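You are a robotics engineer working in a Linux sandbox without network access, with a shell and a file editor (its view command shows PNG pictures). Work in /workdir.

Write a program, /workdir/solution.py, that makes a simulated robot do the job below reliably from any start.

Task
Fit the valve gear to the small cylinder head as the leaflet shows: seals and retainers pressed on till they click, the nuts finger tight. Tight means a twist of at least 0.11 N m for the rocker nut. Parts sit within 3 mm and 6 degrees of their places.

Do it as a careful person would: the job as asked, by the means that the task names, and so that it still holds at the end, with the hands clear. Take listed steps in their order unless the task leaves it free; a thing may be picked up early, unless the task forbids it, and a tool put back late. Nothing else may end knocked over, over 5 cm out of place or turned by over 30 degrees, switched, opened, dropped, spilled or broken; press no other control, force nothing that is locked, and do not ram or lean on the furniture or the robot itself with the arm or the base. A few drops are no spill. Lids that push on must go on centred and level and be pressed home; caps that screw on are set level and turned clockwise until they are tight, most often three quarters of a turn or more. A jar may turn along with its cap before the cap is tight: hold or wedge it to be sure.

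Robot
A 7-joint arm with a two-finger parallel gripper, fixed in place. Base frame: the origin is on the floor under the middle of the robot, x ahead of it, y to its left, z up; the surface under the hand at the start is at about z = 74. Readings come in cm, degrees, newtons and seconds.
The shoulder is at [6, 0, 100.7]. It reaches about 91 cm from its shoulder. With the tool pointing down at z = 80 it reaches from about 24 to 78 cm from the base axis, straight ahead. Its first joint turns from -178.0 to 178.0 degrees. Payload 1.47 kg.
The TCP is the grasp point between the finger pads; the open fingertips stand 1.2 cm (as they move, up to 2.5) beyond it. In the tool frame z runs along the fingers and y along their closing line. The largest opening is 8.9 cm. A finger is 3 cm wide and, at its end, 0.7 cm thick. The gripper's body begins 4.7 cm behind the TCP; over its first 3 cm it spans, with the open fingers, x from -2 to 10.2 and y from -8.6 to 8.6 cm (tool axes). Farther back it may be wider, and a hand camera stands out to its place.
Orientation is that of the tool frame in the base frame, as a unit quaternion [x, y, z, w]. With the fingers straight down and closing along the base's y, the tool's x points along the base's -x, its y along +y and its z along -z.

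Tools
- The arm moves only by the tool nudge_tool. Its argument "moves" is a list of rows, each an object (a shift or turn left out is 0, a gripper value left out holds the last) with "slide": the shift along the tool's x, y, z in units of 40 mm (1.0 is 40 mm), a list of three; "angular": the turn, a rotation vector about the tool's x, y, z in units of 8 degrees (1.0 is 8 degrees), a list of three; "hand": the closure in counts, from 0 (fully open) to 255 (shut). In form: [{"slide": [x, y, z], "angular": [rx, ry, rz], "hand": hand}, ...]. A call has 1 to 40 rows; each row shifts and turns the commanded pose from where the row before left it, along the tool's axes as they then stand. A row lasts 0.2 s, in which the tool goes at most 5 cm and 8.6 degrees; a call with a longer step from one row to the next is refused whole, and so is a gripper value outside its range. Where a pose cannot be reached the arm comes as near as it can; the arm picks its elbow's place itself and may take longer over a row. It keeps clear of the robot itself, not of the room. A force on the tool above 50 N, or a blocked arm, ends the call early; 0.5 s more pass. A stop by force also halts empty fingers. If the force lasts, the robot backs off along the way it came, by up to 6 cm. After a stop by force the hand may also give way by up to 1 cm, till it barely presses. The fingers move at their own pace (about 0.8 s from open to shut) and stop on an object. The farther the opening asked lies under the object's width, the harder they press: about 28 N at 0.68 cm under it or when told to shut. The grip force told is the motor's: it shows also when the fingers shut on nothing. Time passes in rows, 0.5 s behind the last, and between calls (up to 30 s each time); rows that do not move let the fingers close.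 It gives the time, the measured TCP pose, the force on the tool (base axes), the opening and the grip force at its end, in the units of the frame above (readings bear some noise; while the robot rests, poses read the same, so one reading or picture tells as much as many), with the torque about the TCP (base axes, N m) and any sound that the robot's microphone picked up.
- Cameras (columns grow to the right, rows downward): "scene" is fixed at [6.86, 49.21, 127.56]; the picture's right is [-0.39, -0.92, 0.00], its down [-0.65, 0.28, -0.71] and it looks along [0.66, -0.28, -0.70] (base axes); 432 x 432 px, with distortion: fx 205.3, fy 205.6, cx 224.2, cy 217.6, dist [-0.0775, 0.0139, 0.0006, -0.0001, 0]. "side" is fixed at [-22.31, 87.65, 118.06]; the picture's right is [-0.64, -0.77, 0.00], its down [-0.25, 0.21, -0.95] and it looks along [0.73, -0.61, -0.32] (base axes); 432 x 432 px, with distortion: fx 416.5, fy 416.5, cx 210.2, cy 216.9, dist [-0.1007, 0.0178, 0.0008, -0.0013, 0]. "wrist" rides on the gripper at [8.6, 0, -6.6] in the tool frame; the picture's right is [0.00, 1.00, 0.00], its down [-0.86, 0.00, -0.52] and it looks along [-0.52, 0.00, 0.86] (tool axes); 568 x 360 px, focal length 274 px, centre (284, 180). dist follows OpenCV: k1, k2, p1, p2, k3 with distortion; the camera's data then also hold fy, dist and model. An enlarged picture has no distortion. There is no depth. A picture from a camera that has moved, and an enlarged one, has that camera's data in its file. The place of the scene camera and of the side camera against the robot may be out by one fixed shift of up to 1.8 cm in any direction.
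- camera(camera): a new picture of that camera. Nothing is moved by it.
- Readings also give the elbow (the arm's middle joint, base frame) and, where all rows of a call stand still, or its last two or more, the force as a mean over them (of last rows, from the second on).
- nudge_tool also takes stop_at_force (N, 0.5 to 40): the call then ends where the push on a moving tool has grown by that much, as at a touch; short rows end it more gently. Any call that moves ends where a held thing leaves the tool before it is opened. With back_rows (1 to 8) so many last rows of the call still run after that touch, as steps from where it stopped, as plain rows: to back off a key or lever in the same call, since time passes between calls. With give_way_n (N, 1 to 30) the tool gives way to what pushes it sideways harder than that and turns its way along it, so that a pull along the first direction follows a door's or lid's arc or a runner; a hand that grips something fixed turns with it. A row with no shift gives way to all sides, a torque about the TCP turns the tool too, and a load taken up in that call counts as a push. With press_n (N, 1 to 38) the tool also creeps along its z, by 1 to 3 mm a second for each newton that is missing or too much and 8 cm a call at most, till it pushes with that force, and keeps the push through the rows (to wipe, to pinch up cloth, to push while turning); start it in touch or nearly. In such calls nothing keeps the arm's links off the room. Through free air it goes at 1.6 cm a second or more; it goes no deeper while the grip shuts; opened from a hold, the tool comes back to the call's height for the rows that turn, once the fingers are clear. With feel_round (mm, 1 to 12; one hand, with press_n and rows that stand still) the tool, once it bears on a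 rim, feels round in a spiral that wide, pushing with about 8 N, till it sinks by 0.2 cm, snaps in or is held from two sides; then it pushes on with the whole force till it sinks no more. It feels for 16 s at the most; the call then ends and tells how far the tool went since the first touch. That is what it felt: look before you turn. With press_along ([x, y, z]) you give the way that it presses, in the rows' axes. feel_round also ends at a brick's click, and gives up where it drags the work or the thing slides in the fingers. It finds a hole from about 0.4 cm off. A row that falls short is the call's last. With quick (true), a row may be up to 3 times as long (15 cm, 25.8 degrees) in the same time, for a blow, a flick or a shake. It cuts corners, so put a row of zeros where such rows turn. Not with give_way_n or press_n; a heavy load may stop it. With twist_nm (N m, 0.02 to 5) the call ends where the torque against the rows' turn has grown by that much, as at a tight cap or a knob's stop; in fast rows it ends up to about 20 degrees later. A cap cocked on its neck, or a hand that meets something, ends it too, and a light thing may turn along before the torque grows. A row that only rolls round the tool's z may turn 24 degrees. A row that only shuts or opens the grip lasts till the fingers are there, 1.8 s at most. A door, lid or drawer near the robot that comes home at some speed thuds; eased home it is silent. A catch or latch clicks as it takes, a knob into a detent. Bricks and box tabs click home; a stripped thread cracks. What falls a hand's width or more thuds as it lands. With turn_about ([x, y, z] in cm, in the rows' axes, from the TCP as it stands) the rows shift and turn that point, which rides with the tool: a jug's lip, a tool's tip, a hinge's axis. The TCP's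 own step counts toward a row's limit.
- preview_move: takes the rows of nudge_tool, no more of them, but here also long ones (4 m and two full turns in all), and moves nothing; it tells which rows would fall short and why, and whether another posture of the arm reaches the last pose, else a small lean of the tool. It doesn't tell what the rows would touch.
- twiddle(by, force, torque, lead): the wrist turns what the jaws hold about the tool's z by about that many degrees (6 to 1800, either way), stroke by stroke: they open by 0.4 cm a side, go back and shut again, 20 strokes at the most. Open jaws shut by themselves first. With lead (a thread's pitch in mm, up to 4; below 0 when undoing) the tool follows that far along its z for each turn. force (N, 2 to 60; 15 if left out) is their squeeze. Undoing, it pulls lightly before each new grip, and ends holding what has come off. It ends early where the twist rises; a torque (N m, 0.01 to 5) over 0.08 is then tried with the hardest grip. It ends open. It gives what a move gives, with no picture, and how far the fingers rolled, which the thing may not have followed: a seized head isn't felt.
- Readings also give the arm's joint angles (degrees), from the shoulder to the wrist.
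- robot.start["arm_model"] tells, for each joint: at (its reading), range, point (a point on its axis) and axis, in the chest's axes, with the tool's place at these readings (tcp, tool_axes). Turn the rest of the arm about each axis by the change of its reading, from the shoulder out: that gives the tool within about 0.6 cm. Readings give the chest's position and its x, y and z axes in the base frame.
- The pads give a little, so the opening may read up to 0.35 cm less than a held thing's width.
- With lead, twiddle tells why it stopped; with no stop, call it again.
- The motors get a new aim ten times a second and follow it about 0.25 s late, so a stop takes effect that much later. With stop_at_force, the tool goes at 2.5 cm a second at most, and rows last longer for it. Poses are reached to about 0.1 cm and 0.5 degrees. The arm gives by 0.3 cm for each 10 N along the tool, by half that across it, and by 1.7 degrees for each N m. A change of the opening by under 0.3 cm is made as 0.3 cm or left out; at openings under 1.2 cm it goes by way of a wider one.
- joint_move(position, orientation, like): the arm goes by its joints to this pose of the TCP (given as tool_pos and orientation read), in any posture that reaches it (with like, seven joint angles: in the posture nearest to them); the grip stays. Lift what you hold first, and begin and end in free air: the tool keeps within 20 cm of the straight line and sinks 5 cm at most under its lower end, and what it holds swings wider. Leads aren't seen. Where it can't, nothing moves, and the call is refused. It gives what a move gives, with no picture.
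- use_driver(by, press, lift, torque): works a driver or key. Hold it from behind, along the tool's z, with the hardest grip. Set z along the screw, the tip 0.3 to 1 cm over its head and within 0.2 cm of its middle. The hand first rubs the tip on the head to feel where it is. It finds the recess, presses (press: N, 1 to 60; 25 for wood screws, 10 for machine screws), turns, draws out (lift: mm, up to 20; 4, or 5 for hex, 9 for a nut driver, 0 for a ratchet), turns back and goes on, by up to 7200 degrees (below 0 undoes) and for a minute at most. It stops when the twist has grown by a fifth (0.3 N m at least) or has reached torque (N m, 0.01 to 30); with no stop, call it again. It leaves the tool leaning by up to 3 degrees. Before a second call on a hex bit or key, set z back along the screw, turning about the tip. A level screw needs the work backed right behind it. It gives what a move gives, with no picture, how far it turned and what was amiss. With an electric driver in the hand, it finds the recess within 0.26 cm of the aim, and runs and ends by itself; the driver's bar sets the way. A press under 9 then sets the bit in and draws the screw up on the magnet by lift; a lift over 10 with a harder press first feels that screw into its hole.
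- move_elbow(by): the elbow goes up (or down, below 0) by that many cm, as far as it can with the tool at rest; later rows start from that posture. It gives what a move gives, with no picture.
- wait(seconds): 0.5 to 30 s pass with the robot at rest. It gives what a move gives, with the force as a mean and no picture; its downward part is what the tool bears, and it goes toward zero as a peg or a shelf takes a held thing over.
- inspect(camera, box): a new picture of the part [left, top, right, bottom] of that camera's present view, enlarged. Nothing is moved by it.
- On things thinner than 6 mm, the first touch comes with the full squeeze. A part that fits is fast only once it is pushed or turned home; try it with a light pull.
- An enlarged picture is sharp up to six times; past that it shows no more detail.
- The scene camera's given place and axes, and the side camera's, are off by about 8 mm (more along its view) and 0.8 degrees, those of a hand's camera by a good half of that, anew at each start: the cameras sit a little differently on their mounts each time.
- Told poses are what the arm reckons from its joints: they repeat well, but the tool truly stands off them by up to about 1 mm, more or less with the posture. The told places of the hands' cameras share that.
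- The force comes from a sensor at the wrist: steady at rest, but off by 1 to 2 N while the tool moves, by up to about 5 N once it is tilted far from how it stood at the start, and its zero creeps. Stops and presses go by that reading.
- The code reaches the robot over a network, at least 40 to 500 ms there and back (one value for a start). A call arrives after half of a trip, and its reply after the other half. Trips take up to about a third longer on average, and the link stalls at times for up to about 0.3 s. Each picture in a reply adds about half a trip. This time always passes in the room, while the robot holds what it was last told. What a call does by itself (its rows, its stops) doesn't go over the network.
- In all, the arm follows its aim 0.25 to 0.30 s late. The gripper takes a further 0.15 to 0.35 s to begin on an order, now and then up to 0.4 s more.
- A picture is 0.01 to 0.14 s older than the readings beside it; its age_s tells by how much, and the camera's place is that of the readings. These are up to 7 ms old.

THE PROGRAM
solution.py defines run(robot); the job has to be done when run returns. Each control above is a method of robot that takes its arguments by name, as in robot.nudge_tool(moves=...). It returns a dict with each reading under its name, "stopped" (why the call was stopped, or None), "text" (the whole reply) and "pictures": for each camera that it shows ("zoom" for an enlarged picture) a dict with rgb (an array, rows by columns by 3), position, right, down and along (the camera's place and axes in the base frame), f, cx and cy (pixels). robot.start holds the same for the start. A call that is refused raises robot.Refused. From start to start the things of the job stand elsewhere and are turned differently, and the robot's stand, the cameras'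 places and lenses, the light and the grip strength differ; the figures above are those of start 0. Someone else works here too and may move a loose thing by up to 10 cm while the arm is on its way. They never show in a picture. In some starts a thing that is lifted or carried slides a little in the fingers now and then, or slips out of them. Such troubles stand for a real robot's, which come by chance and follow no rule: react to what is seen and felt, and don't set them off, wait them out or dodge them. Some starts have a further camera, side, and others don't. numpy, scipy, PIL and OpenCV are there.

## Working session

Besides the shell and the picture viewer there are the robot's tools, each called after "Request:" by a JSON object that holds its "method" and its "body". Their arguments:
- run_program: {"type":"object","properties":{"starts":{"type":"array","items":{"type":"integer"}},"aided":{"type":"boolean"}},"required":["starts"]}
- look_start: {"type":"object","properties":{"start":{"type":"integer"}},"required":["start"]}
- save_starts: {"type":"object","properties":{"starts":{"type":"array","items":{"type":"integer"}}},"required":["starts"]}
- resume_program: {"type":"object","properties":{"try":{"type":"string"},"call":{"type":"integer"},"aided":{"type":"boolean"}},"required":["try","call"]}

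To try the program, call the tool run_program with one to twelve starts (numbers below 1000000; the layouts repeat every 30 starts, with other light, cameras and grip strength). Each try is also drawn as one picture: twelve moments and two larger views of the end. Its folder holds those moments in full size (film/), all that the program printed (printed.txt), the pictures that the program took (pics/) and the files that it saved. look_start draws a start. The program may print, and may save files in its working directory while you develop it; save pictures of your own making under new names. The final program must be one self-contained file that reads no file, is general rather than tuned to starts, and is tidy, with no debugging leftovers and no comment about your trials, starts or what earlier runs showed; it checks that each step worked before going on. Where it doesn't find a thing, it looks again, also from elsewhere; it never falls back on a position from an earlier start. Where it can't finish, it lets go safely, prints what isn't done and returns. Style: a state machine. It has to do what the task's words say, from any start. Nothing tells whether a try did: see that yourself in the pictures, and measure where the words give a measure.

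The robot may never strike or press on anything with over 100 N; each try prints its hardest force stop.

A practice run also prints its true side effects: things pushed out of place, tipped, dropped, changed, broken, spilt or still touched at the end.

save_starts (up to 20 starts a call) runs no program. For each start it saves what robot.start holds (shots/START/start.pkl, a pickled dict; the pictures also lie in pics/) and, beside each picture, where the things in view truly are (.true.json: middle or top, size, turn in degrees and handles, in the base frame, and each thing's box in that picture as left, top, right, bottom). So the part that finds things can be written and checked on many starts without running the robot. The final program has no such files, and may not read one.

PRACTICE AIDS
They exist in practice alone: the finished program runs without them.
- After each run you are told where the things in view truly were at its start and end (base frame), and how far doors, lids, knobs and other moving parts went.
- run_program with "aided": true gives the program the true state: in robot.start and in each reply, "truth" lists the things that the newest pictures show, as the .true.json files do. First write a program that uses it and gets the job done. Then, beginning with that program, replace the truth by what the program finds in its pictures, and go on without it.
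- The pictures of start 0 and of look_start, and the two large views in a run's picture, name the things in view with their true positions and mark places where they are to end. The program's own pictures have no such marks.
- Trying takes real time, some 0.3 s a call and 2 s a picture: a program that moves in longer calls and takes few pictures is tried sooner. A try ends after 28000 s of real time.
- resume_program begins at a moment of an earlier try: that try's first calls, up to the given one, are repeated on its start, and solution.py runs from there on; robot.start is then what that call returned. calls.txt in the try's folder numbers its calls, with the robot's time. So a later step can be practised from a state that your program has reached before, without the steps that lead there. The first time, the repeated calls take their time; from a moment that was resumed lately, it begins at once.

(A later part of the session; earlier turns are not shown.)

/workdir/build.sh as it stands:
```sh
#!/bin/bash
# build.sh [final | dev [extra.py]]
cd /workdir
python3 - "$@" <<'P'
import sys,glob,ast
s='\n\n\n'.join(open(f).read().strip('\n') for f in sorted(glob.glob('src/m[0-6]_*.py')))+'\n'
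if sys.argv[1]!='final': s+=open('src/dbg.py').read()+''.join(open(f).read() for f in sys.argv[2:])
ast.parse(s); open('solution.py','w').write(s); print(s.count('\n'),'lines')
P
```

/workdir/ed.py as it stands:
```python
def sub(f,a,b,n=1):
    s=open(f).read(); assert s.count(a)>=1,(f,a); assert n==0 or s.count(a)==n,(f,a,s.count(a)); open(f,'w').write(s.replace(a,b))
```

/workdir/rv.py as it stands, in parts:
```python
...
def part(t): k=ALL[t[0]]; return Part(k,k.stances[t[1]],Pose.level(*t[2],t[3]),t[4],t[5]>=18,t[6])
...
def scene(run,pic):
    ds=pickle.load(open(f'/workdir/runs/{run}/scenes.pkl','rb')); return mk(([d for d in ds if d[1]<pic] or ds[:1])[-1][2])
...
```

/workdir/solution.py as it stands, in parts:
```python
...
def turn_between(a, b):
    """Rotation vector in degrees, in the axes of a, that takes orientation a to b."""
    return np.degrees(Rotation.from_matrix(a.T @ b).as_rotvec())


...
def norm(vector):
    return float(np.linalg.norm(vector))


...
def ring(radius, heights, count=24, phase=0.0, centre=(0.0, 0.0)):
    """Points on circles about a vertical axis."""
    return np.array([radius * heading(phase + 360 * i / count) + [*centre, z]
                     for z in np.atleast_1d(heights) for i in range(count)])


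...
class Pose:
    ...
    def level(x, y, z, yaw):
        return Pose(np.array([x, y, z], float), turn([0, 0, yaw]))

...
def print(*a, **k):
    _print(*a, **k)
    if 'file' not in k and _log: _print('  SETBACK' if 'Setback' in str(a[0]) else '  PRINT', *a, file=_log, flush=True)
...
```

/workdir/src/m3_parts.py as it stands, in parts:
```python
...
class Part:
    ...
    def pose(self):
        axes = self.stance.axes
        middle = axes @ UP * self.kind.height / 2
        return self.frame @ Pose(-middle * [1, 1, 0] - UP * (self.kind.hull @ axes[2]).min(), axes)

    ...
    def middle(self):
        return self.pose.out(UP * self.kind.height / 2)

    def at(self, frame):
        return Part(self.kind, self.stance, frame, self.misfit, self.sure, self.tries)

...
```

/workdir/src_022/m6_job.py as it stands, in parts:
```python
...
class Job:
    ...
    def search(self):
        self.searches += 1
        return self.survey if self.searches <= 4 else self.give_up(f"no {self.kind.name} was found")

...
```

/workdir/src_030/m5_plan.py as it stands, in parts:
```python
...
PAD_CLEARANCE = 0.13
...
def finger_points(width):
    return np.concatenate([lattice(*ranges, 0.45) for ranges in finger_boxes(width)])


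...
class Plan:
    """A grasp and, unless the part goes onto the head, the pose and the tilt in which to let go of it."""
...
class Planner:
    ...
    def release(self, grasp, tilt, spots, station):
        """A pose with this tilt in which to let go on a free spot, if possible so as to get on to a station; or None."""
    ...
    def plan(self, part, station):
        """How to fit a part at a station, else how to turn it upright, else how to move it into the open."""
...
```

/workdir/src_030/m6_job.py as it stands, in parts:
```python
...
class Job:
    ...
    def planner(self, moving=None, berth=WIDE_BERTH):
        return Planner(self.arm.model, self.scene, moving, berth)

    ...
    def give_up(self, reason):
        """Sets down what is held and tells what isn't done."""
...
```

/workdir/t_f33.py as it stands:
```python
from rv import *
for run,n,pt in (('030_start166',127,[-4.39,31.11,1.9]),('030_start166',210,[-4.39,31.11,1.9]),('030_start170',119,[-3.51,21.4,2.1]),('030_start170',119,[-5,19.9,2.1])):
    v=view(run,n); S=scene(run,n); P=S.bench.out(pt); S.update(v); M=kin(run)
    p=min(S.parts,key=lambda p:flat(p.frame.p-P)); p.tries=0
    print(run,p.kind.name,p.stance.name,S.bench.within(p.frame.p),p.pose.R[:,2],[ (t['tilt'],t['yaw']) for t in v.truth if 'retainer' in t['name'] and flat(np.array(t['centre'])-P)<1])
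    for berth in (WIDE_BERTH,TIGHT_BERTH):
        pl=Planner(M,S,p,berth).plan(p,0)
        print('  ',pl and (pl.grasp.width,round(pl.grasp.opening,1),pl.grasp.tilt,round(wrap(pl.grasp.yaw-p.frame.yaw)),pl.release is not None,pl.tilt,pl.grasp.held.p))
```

```bash
cd /workdir && cat src/m0_base.py src/m1_arm.py src/m2_head.py
```

```text
"""Fits seals, springs, retainers, rocker arms and nuts to a small cylinder head.

Lengths are in cm, angles in degrees, forces in newtons; poses are in the robot's base frame.
"""
import functools
import itertools
from collections import Counter
from dataclasses import dataclass

import cv2
import numpy as np
from scipy import ndimage
from scipy.optimize import least_squares
from scipy.spatial.transform import Rotation

UP = np.array([0.0, 0.0, 1.0])
BENCH_Z = 74.0


# ---------------------------------------------------------------------------------------------
# Geometry
# ---------------------------------------------------------------------------------------------

def turn(vector):
    """Rotation matrix of a rotation vector in degrees."""
    return cv2.Rodrigues(np.radians(np.asarray(vector, float)))[0]


def turn_between(a, b):
    """Rotation vector in degrees, in the axes of a, that takes orientation a to b."""
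    return np.degrees(Rotation.from_matrix(a.T @ b).as_rotvec())


def heading(yaw):
    return np.array([np.cos(np.radians(yaw)), np.sin(np.radians(yaw)), 0.0])


def bearing(vector):
    return float(np.degrees(np.arctan2(vector[1], vector[0])))


def wrap(angle, period=360.0):
    return (angle + period / 2) % period - period / 2


def norm(vector):
    return float(np.linalg.norm(vector))


def flat(vector):
    """Length of a vector's horizontal part."""
    return float(np.hypot(vector[0], vector[1]))


def hand_axes(yaw, tilt=0.0):
    """Fingers down with the camera on the side `yaw`; a tilt above 0 swings the fingers that way."""
    return turn([0, 0, yaw + 180]) @ np.diag([-1.0, 1.0, -1.0]) @ turn([0, tilt, 0])


def box(xs, ys, zs):
    """The corners of a box."""
    return np.array(list(itertools.product(xs, ys, zs)), float)


def rim(x, y, wall, z):
    """The tops of the four walls round a rectangle of these half sizes."""
    return [box(*ranges, [z]) for s in (1, -1)
            for ranges in (((-x, x), (s * y, s * (y - wall))), ((s * x, s * (x - wall)), (-y, y)))]


def ring(radius, heights, count=24, phase=0.0, centre=(0.0, 0.0)):
    """Points on circles about a vertical axis."""
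    return np.array([radius * heading(phase + 360 * i / count) + [*centre, z]
                     for z in np.atleast_1d(heights) for i in range(count)])


@dataclass
class Pose:
    p: np.ndarray
    R: np.ndarray

    @staticmethod
    def level(x, y, z, yaw):
        return Pose(np.array([x, y, z], float), turn([0, 0, yaw]))

    def __matmul__(self, other):
        return Pose(self.p + self.R @ other.p, self.R @ other.R)

    def inverse(self):
        return Pose(-self.R.T @ self.p, self.R.T)

    def out(self, points):
        """Points of this frame in the outer frame."""
        return np.asarray(points, float) @ self.R.T + self.p

    def within(self, points):
        """Points of the outer frame in this frame."""
        return (np.asarray(points, float) - self.p) @ self.R

    def shifted(self, shift):
        return Pose(self.p + shift, self.R)

    def toward(self, other, share):
        return Pose(self.p + share * (other.p - self.p), self.R @ turn(share * turn_between(self.R, other.R)))

    @property
    def yaw(self):
        return bearing(self.R[:, 0])


# ---------------------------------------------------------------------------------------------
# The arm
# ---------------------------------------------------------------------------------------------

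OPEN = 8.88
CAMERA_MOUNT = Pose(np.array([8.635, 0.0, -6.6]),
                    np.array([[0.0, -0.8553, -0.5182], [1.0, 0.0, 0.0], [0.0, -0.5182, 0.8553]]))


def tip_reach(width):
    """How far the fingertips stand beyond the TCP at an opening."""
    return np.sqrt(5.5 ** 2 - (width / 2 - 0.895) ** 2) - 3.004


def finger_boxes(width):
    """The two pads and their backings in the tool frame, each as ranges along x, y and z."""
    tip, half = tip_reach(width), width / 2
    return [((-across, across), (side * half, side * (half + thick)), (tip - 4.0, tip - short))
            for side in (1, -1) for across, thick, short in ((1.55, 0.7, 0.0), (0.75, 1.35, 0.8))]


class Kinematics:
    def __init__(self, start):
        model = start["arm_model"]
        chest = np.array(start["chest position"], float)
        self.at = np.array(model["at"], float)
        self.limits = np.array(model["range"], float)
        self.points = np.array(model["point"], float) + chest
        self.axes = np.array(model["axis"], float)
        self.axes /= np.linalg.norm(self.axes, axis=1, keepdims=True)
        self.tool = Pose(np.array(start["tool_pos"], float), Rotation.from_quat(start["orientation"]).as_matrix())
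        self.shoulder = self.points[0]

    def forward(self, joints):
        """The tool's pose, and a point on each joint's axis and its direction."""
        R, t = np.eye(3), np.zeros(3)
        points, axes = np.empty((7, 3)), np.empty((7, 3))
        for i, change in enumerate(np.radians(joints - self.at)):
            points[i], axes[i] = R @ self.points[i] + t, R @ self.axes[i]
            step = cv2.Rodrigues(axes[i] * change)[0]
            R, t = step @ R, step @ (t - points[i]) + points[i]
        return Pose(R @ self.tool.p + t, R @ self.tool.R), points, axes

    def solve(self, pose, seed=None, margin=4.0):
        """Joint angles with the elbow up that reach the pose, or None."""
        low, high = self.limits[:, 0] + margin, self.limits[:, 1] - margin
        if seed is None:
            side = bearing(pose.p - 20 * pose.R[:, 2] - self.shoulder)
            roll = wrap(side - bearing(pose.R[:, 1]) - 90)
            seed = [side, 10, 0, 100, 0, max(15.0, 60 - np.degrees(np.arccos(-pose.R[2, 2]))), roll]
        joints = np.clip(np.array(seed, float), low, high)
        for step in range(60):
            now, points, axes = self.forward(joints)
            error = np.r_[pose.p - now.p, 20 * cv2.Rodrigues(pose.R @ now.R.T)[0].ravel()]
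            if norm(error) < 0.03 and step > 5:
                return joints
            if norm(error) > 2.0 and step > 22:
                break
            jacobian = np.r_[np.cross(axes, now.p - points).T, 20 * axes.T]
            pull = np.radians([0, 0, -0.3 * joints[2], 0, -0.1 * joints[4], 0, 0]) * (step < 12)
            inverse = jacobian.T @ np.linalg.inv(jacobian @ jacobian.T + np.eye(6))
            change = np.degrees(inverse @ (error - jacobian @ pull) + pull)
            joints = np.clip(joints + change * min(1.0, 20 / max(np.abs(change).max(), 1e-9)), low, high)
        return None


class Arm:
    """Moves the arm and keeps its latest readings and its commanded pose."""

    def __init__(self, robot):
        self.robot = robot
        self.model = Kinematics(robot.start)
        self.reply = robot.start
        self.aim = self.pose
        self.heard = ""

    @property
    def pose(self):
        return Pose(np.array(self.reply["tool_pos"], float), Rotation.from_quat(self.reply["orientation"]).as_matrix())

    @property
    def joints(self):
        return np.array(self.reply["joint angles"], float)

    @property
    def width(self):
        return float(self.reply["width"])

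    @property
    def stopped(self):
        return self.reply.get("stopped") or ""

    def note(self, reply):
        self.reply = reply
        self.heard += " " + str(reply.get("heard") or "")

    def settle(self, tolerance=0.2):
        """Comes to rest in free air, and takes the pose as its aim if the two have drifted apart."""
        self.note(self.robot.wait(seconds=0.5))
        if norm(turn_between(self.aim.R, self.pose.R)) > 1.0:
            self.aim = self.pose
        elif norm(self.aim.p - self.pose.p) > tolerance:
            self.aim = Pose(self.pose.p, self.aim.R)

    def swing(self, pose, joints):
        """Goes towards a pose by the joints; False if the robot refuses."""
        try:
            self.note(self.robot.joint_move(position=pose.p.tolist(), like=joints.tolist(),
                                            orientation=Rotation.from_matrix(pose.R).as_quat().tolist()))
        except self.robot.Refused:
            return False
        self.aim = self.pose if self.stopped else pose
        return True

    def slide(self, pose, step=3.0, **options):
        """Goes to a pose in a straight line, `step` cm a row; False if it is stopped on the way."""
        start = self.aim
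        shift, spin = pose.p - start.p, turn_between(start.R, pose.R)
        count = int(np.clip(np.ceil(max(norm(shift) / step, norm(spin) / 6)), 1, 40))
        rows = [{"slide": ((start.R @ turn(spin * i / count)).T @ shift / count / 4).tolist(),
                 "angular": (spin / count / 8).tolist()} for i in range(count)]
        self.note(self.robot.nudge_tool(moves=rows, **options))
        share = (self.pose.p - start.p) @ shift / max(shift @ shift, 1e-6) if self.stopped else 1.0
        self.aim = start.toward(pose, np.clip(share, 0, 1))
        return not self.stopped

    def rise(self, height, **options):
        return self.slide(self.aim.shifted(height * UP), **options)

    def feel_round(self, reach):
        """Pushes lightly along the fingers and spirals out by `reach` mm until the held part sinks."""
        self.note(self.robot.nudge_tool(moves=[{"slide": [0, 0, 0]}] * 10, press_n=10, feel_round=reach))
        self.aim = Pose(self.pose.p, self.aim.R)

    def grip(self, width):
        self.note(self.robot.nudge_tool(moves=[{"hand": float(np.clip(255 * (1 - width / OPEN), 0, 255))}]))

    def twiddle(self, **options):
        self.note(self.robot.twiddle(**options))
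        self.aim = self.pose
# ---------------------------------------------------------------------------------------------
# Pictures, the cylinder head and the hand camera's true mounting
# ---------------------------------------------------------------------------------------------

PICTURE = np.array([568, 360])
FOCAL = 274.4

# The head's frame lies in the middle of its deck, x from the valves towards the studs.
DECK_Z = BENCH_Z + 6.55
STATIONS = (-8.7, -2.9, 2.9, 8.7)
PORTS = ("EX", "IN", "IN", "EX")
STEM_X, STEM_TIP = -2.6, 5.8
STUD_X, STUD_TIP = 1.2, 7.8
HOLES = np.array([(-4.6, y, 0) for y in (-11.3, 0, 11.3)]
                 + [(4.6, y, 0) for y in (-11.3, -5.8, 0, 5.8, 11.3)]
                 + [(3.8, y, 0) for y in STATIONS])
HOLE_RADII = np.array([0.385] * 8 + [0.485] * 4)


def disc(diameter):
    size = max(1, int(diameter) // 2 * 2 + 1)
    return cv2.getStructuringElement(cv2.MORPH_ELLIPSE, (size, size))


class View:
    """A picture of the hand camera. `error` is the shared, estimated fault of its mounting."""

    def __init__(self, picture, tool, width, error):
        self.rgb = np.asarray(picture["rgb"])
        self.grey = self.rgb.astype(np.float32).mean(axis=2)
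        self.logs = np.log(cv2.GaussianBlur(self.rgb.astype(np.float32), (0, 0), 0.8) + 10)
        self.size = np.array(self.grey.shape[::-1])
        self.f = float(picture["f"])
        self.centre = np.array([picture["cx"], picture["cy"]], float) - 0.5
        self.tool, self.width, self.error = tool, width, error

    def camera(self, error=None):
        error = self.error if error is None else error
        return self.tool @ CAMERA_MOUNT @ Pose(error[:3], turn(error[3:]))

    def project(self, points, camera=None):
        local = (camera or self.camera()).within(points)
        return local[..., :2] / np.maximum(local[..., 2:], 0.5) * self.f + self.centre

    def on_level(self, pixels, z):
        """Where the rays through these pixels meet the height z."""
        camera, pixels = self.camera(), np.asarray(pixels, float)
        rays = np.concatenate([(pixels - self.centre) / self.f, np.ones_like(pixels[..., :1])], -1) @ camera.R.T
        return camera.p + rays * (z - camera.p[2]) / np.minimum(rays[..., 2:], -1e-3)

    def scale(self, point):
        """Pixels per cm at a point."""
        return self.f / max(self.camera().within(point)[2], 1.0)

    def shows(self, points, border=2):
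        pixels = self.project(points)
        return np.all((pixels >= border) & (pixels <= self.size - 1 - border), axis=-1)

    def sample(self, image, points):
        """Values of an image (of this view's size) at points in space."""
        pixels = self.project(points).astype(np.float32)
        grid = pixels.reshape(-1, pixels.shape[-2], 2)
        values = cv2.remap(np.asarray(image, np.float32), grid[..., 0], grid[..., 1], cv2.INTER_LINEAR)
        return values.reshape(pixels.shape[:-1] + image.shape[2:])


class Camera:
    """Takes pictures with the hand camera."""

    def __init__(self, robot, arm):
        self.robot, self.arm = robot, arm
        self.error = np.zeros(6)
        self.slants = []

    def view(self, point=None, half=0.0):
        """The whole picture, or an enlargement that reaches `half` cm above and below a point."""
        self.arm.settle()
        tool = self.arm.pose
        if point is None:
            picture = self.robot.camera(camera="wrist")["pictures"]["wrist"]
        else:
            local = (tool @ CAMERA_MOUNT).within(point)
            reach = np.clip(FOCAL * half / local[2] / PICTURE[1], 0.085, 0.5) * PICTURE
            middle = np.clip(local[:2] / local[2] * FOCAL + PICTURE / 2, reach, PICTURE - reach)
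            frame = np.r_[middle - reach, middle + reach].tolist()
            picture = self.robot.inspect(camera="wrist", box=frame)["pictures"]["zoom"]
        # The camera's axes are told more finely than the tool's, but with a constant slant against them.
        axes = Rotation.from_matrix(np.column_stack([picture[axis] for axis in ("right", "down", "along")]))
        told = axes.as_matrix() @ CAMERA_MOUNT.R.T
        self.slants.append(told @ turn_between(tool.R, told))
        return View(picture, Pose(tool.p, turn(-np.mean(self.slants, axis=0)) @ told), self.arm.width, self.error)


def level_grid(frame, x_range, y_range, step):
    """Points of a frame's x-y plane; the first index runs along x."""
    x, y = np.meshgrid(np.arange(*x_range, step), np.arange(*y_range, step), indexing="ij")
    return frame.out(np.stack([x, y, np.zeros_like(x)], -1))


def find_circle(view, frame, radius, reach, image=None):
    """The middle of a dark, round spot in a frame's x-y plane within `reach` of its origin, or None."""
    image = view.grey if image is None else image
    step, pixel = 0.05, 1 / view.scale(frame.p)
    half = radius + reach + 0.25
    patch = view.sample(image, level_grid(frame, (-half, half + 0.01), (-half, half + 0.01), step))
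    spread = np.hypot(*np.mgrid[-1:1:2j * round(radius / step + 5) + 1j, -1:1:2j * round(radius / step + 5) + 1j])
    spread *= round(radius / step + 5) * step
    inner, outer = (spread < radius) & (spread > 0.4 * radius), (spread > radius) & (spread < radius + 0.2)
    contrast = cv2.matchTemplate(np.log(patch + 15), (outer / outer.sum() - inner / inner.sum()).astype(np.float32),
                                 cv2.TM_CCORR)
    middle = (np.array(np.unravel_index(contrast.argmax(), contrast.shape)) + len(spread) // 2) * step - half
    angles = np.linspace(0, 2 * np.pi, 32, endpoint=False)
    spokes = np.column_stack([np.cos(angles), np.sin(angles)])
    span = max(0.12, 1.3 * pixel)
    radii = np.linspace(max(radius - span, 0.03), radius + span, 25)
    for _ in range(2):
        points = frame.out(np.pad(middle + spokes[:, None] * radii[:, None], ((0, 0), (0, 0), (0, 1))))
        if not view.shows(points).all():
            return None
        profiles = view.sample(image, points)
        rise = np.diff(profiles, axis=1)
        rise = np.maximum(rise - 0.5 * rise.max(axis=1, keepdims=True), 0) + 1e-9
        edges = rise @ (radii[1:] + radii[:-1]) / 2 / rise.sum(axis=1)
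        good = profiles[:, 0] < 0.8 * profiles[:, -1]
        terms = np.column_stack([spokes, np.ones(len(spokes))])
        for _ in range(2):
            if good.mean() < 0.75:
                return None
            circle = np.linalg.lstsq(terms[good], edges[good], rcond=None)[0]
            good &= np.abs(terms @ circle - edges) < 0.025 + 0.3 * pixel
        middle = middle + circle[:2]
    if good.mean() < 0.75 or abs(circle[2] - radius) > 0.05 + 0.4 * pixel:
        return None
    return frame.out([*middle, 0])


def guess_head(view, near, reach, swing):
    """The likeliest pose of the hole pattern within `reach` and `swing` of a pose, or None."""
    step, edge = 0.2, 64
    half = reach + edge * step
    grid = level_grid(Pose.level(*near.p[:2], DECK_Z, 0), (-half, half), (-half, half), step)
    deck = view.sample(view.grey, grid)
    around = cv2.morphologyEx(deck, cv2.MORPH_CLOSE, disc(1.5 / step))
    spots = np.clip(1 - deck / np.maximum(around, 20), 0, 0.5) * (around > 20)
    spots = cv2.dilate(cv2.GaussianBlur(spots, (0, 0), 1.0), disc(3)) - 1.5 * cv2.GaussianBlur(spots, (0, 0), 5.0)
    best, size = (1.2, None), len(spots) - 2 * edge
    for yaw in near.yaw + np.arange(-swing, swing + 0.1, 1.5):
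        shifts = np.rint(HOLES @ turn([0, 0, yaw]).T / step).astype(int) + edge
        score = sum(spots[i:i + size, j:j + size] for i, j, _ in shifts)
        i, j = np.unravel_index(score.argmax(), score.shape)
        if score[i, j] > best[0]:
            best = score[i, j], Pose.level(*grid[i + edge, j + edge], yaw)
    return best[1]


def find_holes(view, head):
    """The numbers and pixels of the deck's holes that a view shows near their expected places."""
    spots = {number: find_circle(view, head.shifted(head.R @ hole), radius, 0.4)
             for number, (hole, radius) in enumerate(zip(HOLES, HOLE_RADII)) if view.shows(head.out(hole))}
    numbers = [number for number, spot in spots.items() if spot is not None]
    return numbers, np.array([view.project(spots[number]) for number in numbers])


def fit_head(views, head, calibrate=False):
    """The head's pose from its holes, or None; `calibrate` also refines the camera's mounting."""
    error = views[0].error
    seen = []
    for view in views:
        holes = find_holes(view, head)
        if len(holes[0]) < 6:
            holes = max(holes, find_holes(view, guess_head(view, head, 3.0, 3.0) or head), key=lambda h: len(h[0]))
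        if len(holes[0]) >= 3:
            seen.append((view, *holes))
    if len(seen) < (3 if calibrate else 1):
        return None

    def misfit(x):
        pose, mounting = Pose.level(*x[:4]), x[4:10] if calibrate else error
        rows = [(x[2:3] - DECK_Z) / 0.04]
        if calibrate:
            rows += [mounting[:3] / 0.5, mounting[3:] / 0.4, x[10:] / 0.03]
        for k, (view, numbers, pixels) in enumerate(seen):
            camera = view.camera(mounting).shifted(x[10 + 3 * k:13 + 3 * k] if calibrate else 0)
            rows.append((view.project(pose.out(HOLES[numbers]), camera) - pixels).ravel() / 0.2)
        return np.concatenate(rows)

    start = np.r_[head.p, head.yaw, error, np.zeros(3 * len(seen))] if calibrate else np.r_[head.p, head.yaw]
    fit = least_squares(misfit, least_squares(misfit, start).x, loss="soft_l1", f_scale=2.0)
    head = Pose.level(*fit.x[:4])
    if calibrate:
        error[:] = fit.x[4:10]
    off = np.concatenate([np.linalg.norm(view.on_level(pixels, head.p[2]) - head.out(HOLES[numbers]), axis=1)
                          for view, numbers, pixels in seen])
    return head if np.percentile(off, 75) < 0.2 else None
```

```bash
cd /workdir && ./build.sh final && python3 - <<'P'
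import re,ast,collections
s=open('solution.py').read()
print([ (i+1,len(l)) for i,l in enumerate(s.split('\n')) if len(l)>120])
t=ast.parse(s)
names=collections.Counter(re.findall(r'[A-Za-z_]\w*',s))
defs=set()
for n in ast.walk(t):
    if isinstance(n,(ast.FunctionDef,ast.ClassDef)): defs.add(n.name)
    if isinstance(n,ast.Name) and isinstance(n.ctx,ast.Store): defs.add(n.id)
    if isinstance(n,ast.Attribute) and isinstance(n.ctx,ast.Store): defs.add(n.attr)
    if isinstance(n,ast.arg): defs.add(n.arg)
print('used once:',[d for d in defs if names[d]<2])
print([l for l in s.split('\n') if re.search(r'open\(|pickle|truth|debug|TODO|trial|start \d',l)])
print([l.strip() for l in s.split('\n') if l.strip().startswith('#') and not l.strip().startswith('# ----')])
P
python3 --version
```

```text
1778 lines
[(593, 122), (1221, 121), (1239, 125), (1265, 121), (1269, 126), (1591, 121)]
used once: ['__matmul__']
[]
['# Geometry', '# The arm', "# Pictures, the cylinder head and the hand camera's true mounting", "# The head's frame lies in the middle of its deck, x from the valves towards the studs.", "# The camera's axes are told more finely than the tool's, but with a constant slant against them.", '# The parts, and fitting their shapes to outlines in pictures', '# What stands on the bench', '# Planning grasps and ways that keep clear of everything', '# The job']
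Python 3.13.15
```

```bash
cd /workdir && for n in 593 1221 1239 1265 1269 1591; do sed -n "$((n-1)),$((n+1))p" solution.py; echo ..; done
```

```text
class Part:
    """A thing at rest, `sure` once seen whole from close by; `frame` is level, on its support under its bore's middle."""
    kind: Kind
..
    def failed(self, pose):
        return any(norm(pose.p - miss.p) < 0.6 and norm(turn_between(pose.R, miss.R)) < 10 for miss in self.scene.misses)

..
        """Whether a part that comes to rest about like this can be taken a step further."""
        variants = [part.at(part.frame @ Pose.level(*shift, spin)) for shift, spin in zip(ring(0.8, 0, 4), (-15, -5, 15, 5))]
        return all(any(self.fitting(variant, station)) or any(self.turning(variant)) for variant in variants)
..
    def release(self, grasp, tilt, spots, station):
        """A pose with this tilt in which to let go on a free spot, if possible so as to get on to a station; or None."""
        makeshift = None
..
            axes = hand_axes(bearing(spot - self.model.shoulder) + spin, tilt)
            lowest = min((grasp.load @ axes[2]).min(), (finger_points(round(grasp.width, 1)) @ axes[2]).min() - PAD_CLEARANCE)
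            middle = axes @ grasp.load.mean(axis=0)
..
        first = (self.visits[self.put_back] - 1) % max(len(spots), 1)
        self.plan = Plan(grasp, planner.release(grasp, grasp.tilt, spots[first:] + spots[:first], self.goal), grasp.tilt)
        return self.set_down if self.plan.release else self.give_up("there is no room to set a part down")
..
```

```bash
cd /workdir && cat > /tmp/e.py <<'P'
from ed import sub
sub('src/m3_parts.py','''"""A thing at rest, `sure` once seen whole from close by; `frame` is level, on its support under its bore's middle."""''',
'''"""A thing at rest, `sure` once seen whole from close by; `frame` is level, on its support under its middle."""''')
sub('src/m5_plan.py','''        return any(norm(pose.p - miss.p) < 0.6 and norm(turn_between(pose.R, miss.R)) < 10 for miss in self.scene.misses)
''','''        return any(norm(pose.p - miss.p) < 0.6 and norm(turn_between(pose.R, miss.R)) < 10
                   for miss in self.scene.misses)
''')
sub('src/m5_plan.py','''        variants = [part.at(part.frame @ Pose.level(*shift, spin)) for shift, spin in zip(ring(0.8, 0, 4), (-15, -5, 15, 5))]
''','''        variants = [part.at(part.frame @ Pose.level(*shift, spin))
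                    for shift, spin in zip(ring(0.8, 0, 4), (-15, -5, 15, 5))]
''')
sub('src/m5_plan.py','''"""A pose with this tilt in which to let go on a free spot, if possible so as to get on to a station; or None."""''',
'''"""A pose with this tilt for letting go on a free spot, if possible so as to get on to a station; or None."""''')
sub('src/m5_plan.py','''            lowest = min((grasp.load @ axes[2]).min(), (finger_points(round(grasp.width, 1)) @ axes[2]).min() - PAD_CLEARANCE)
''','''            fingers = finger_points(round(grasp.width, 1)) @ axes[2]
            lowest = min((grasp.load @ axes[2]).min(), fingers.min() - PAD_CLEARANCE)
''')
sub('src/m6_job.py','''        self.plan = Plan(grasp, planner.release(grasp, grasp.tilt, spots[first:] + spots[:first], self.goal), grasp.tilt)
        return self.set_down if self.plan.release else self.give_up("there is no room to set a part down")
''','''        release = planner.release(grasp, grasp.tilt, spots[first:] + spots[:first], self.goal)
        self.plan = Plan(grasp, release, grasp.tilt)
        return self.set_down if release else self.give_up("there is no room to set a part down")
''')
P
PYTHONPATH=. python3 /tmp/e.py && export OMP_NUM_THREADS=1 OPENBLAS_NUM_THREADS=1 && python3 t_f33.py | head -4 && ./build.sh final && awk 'length>120' solution.py | wc -l && cp solution.py final_031.py && cp -r src src_031; df -h /workdir | tail -1; du -sh runs; head -5 runs/026_start61/calls.txt; ls runs/026_start61 | grep -v pkl
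```

```text
030_start166 retainer side [-4.41 31.12  0.8 ] [0.8 0.6 0. ] [(55, -64.0)]
   (0.9, np.float64(2.2), 0, -90, True, 0, array([0.  , 0.45, 1.28]))
   (2.7, 4.0, -25, 0, True, np.int64(47), array([-0.41, -0.  ,  2.07]))
030_start166 retainer side [-4.39 31.11  0.8 ] [0.81 0.59 0.  ] [(55, -64.0)]
1782 lines
0
/dev/vda        252G  6.9G   75G   9% /
5.4G	runs
1 1.4 s nudge_tool
2 5.2 s joint_move
3 6.4 s wait
4 6.6 s camera
5 8.0 s wait
calls.txt
film
film.png
log.txt
pics
printed.txt
solution.py
```

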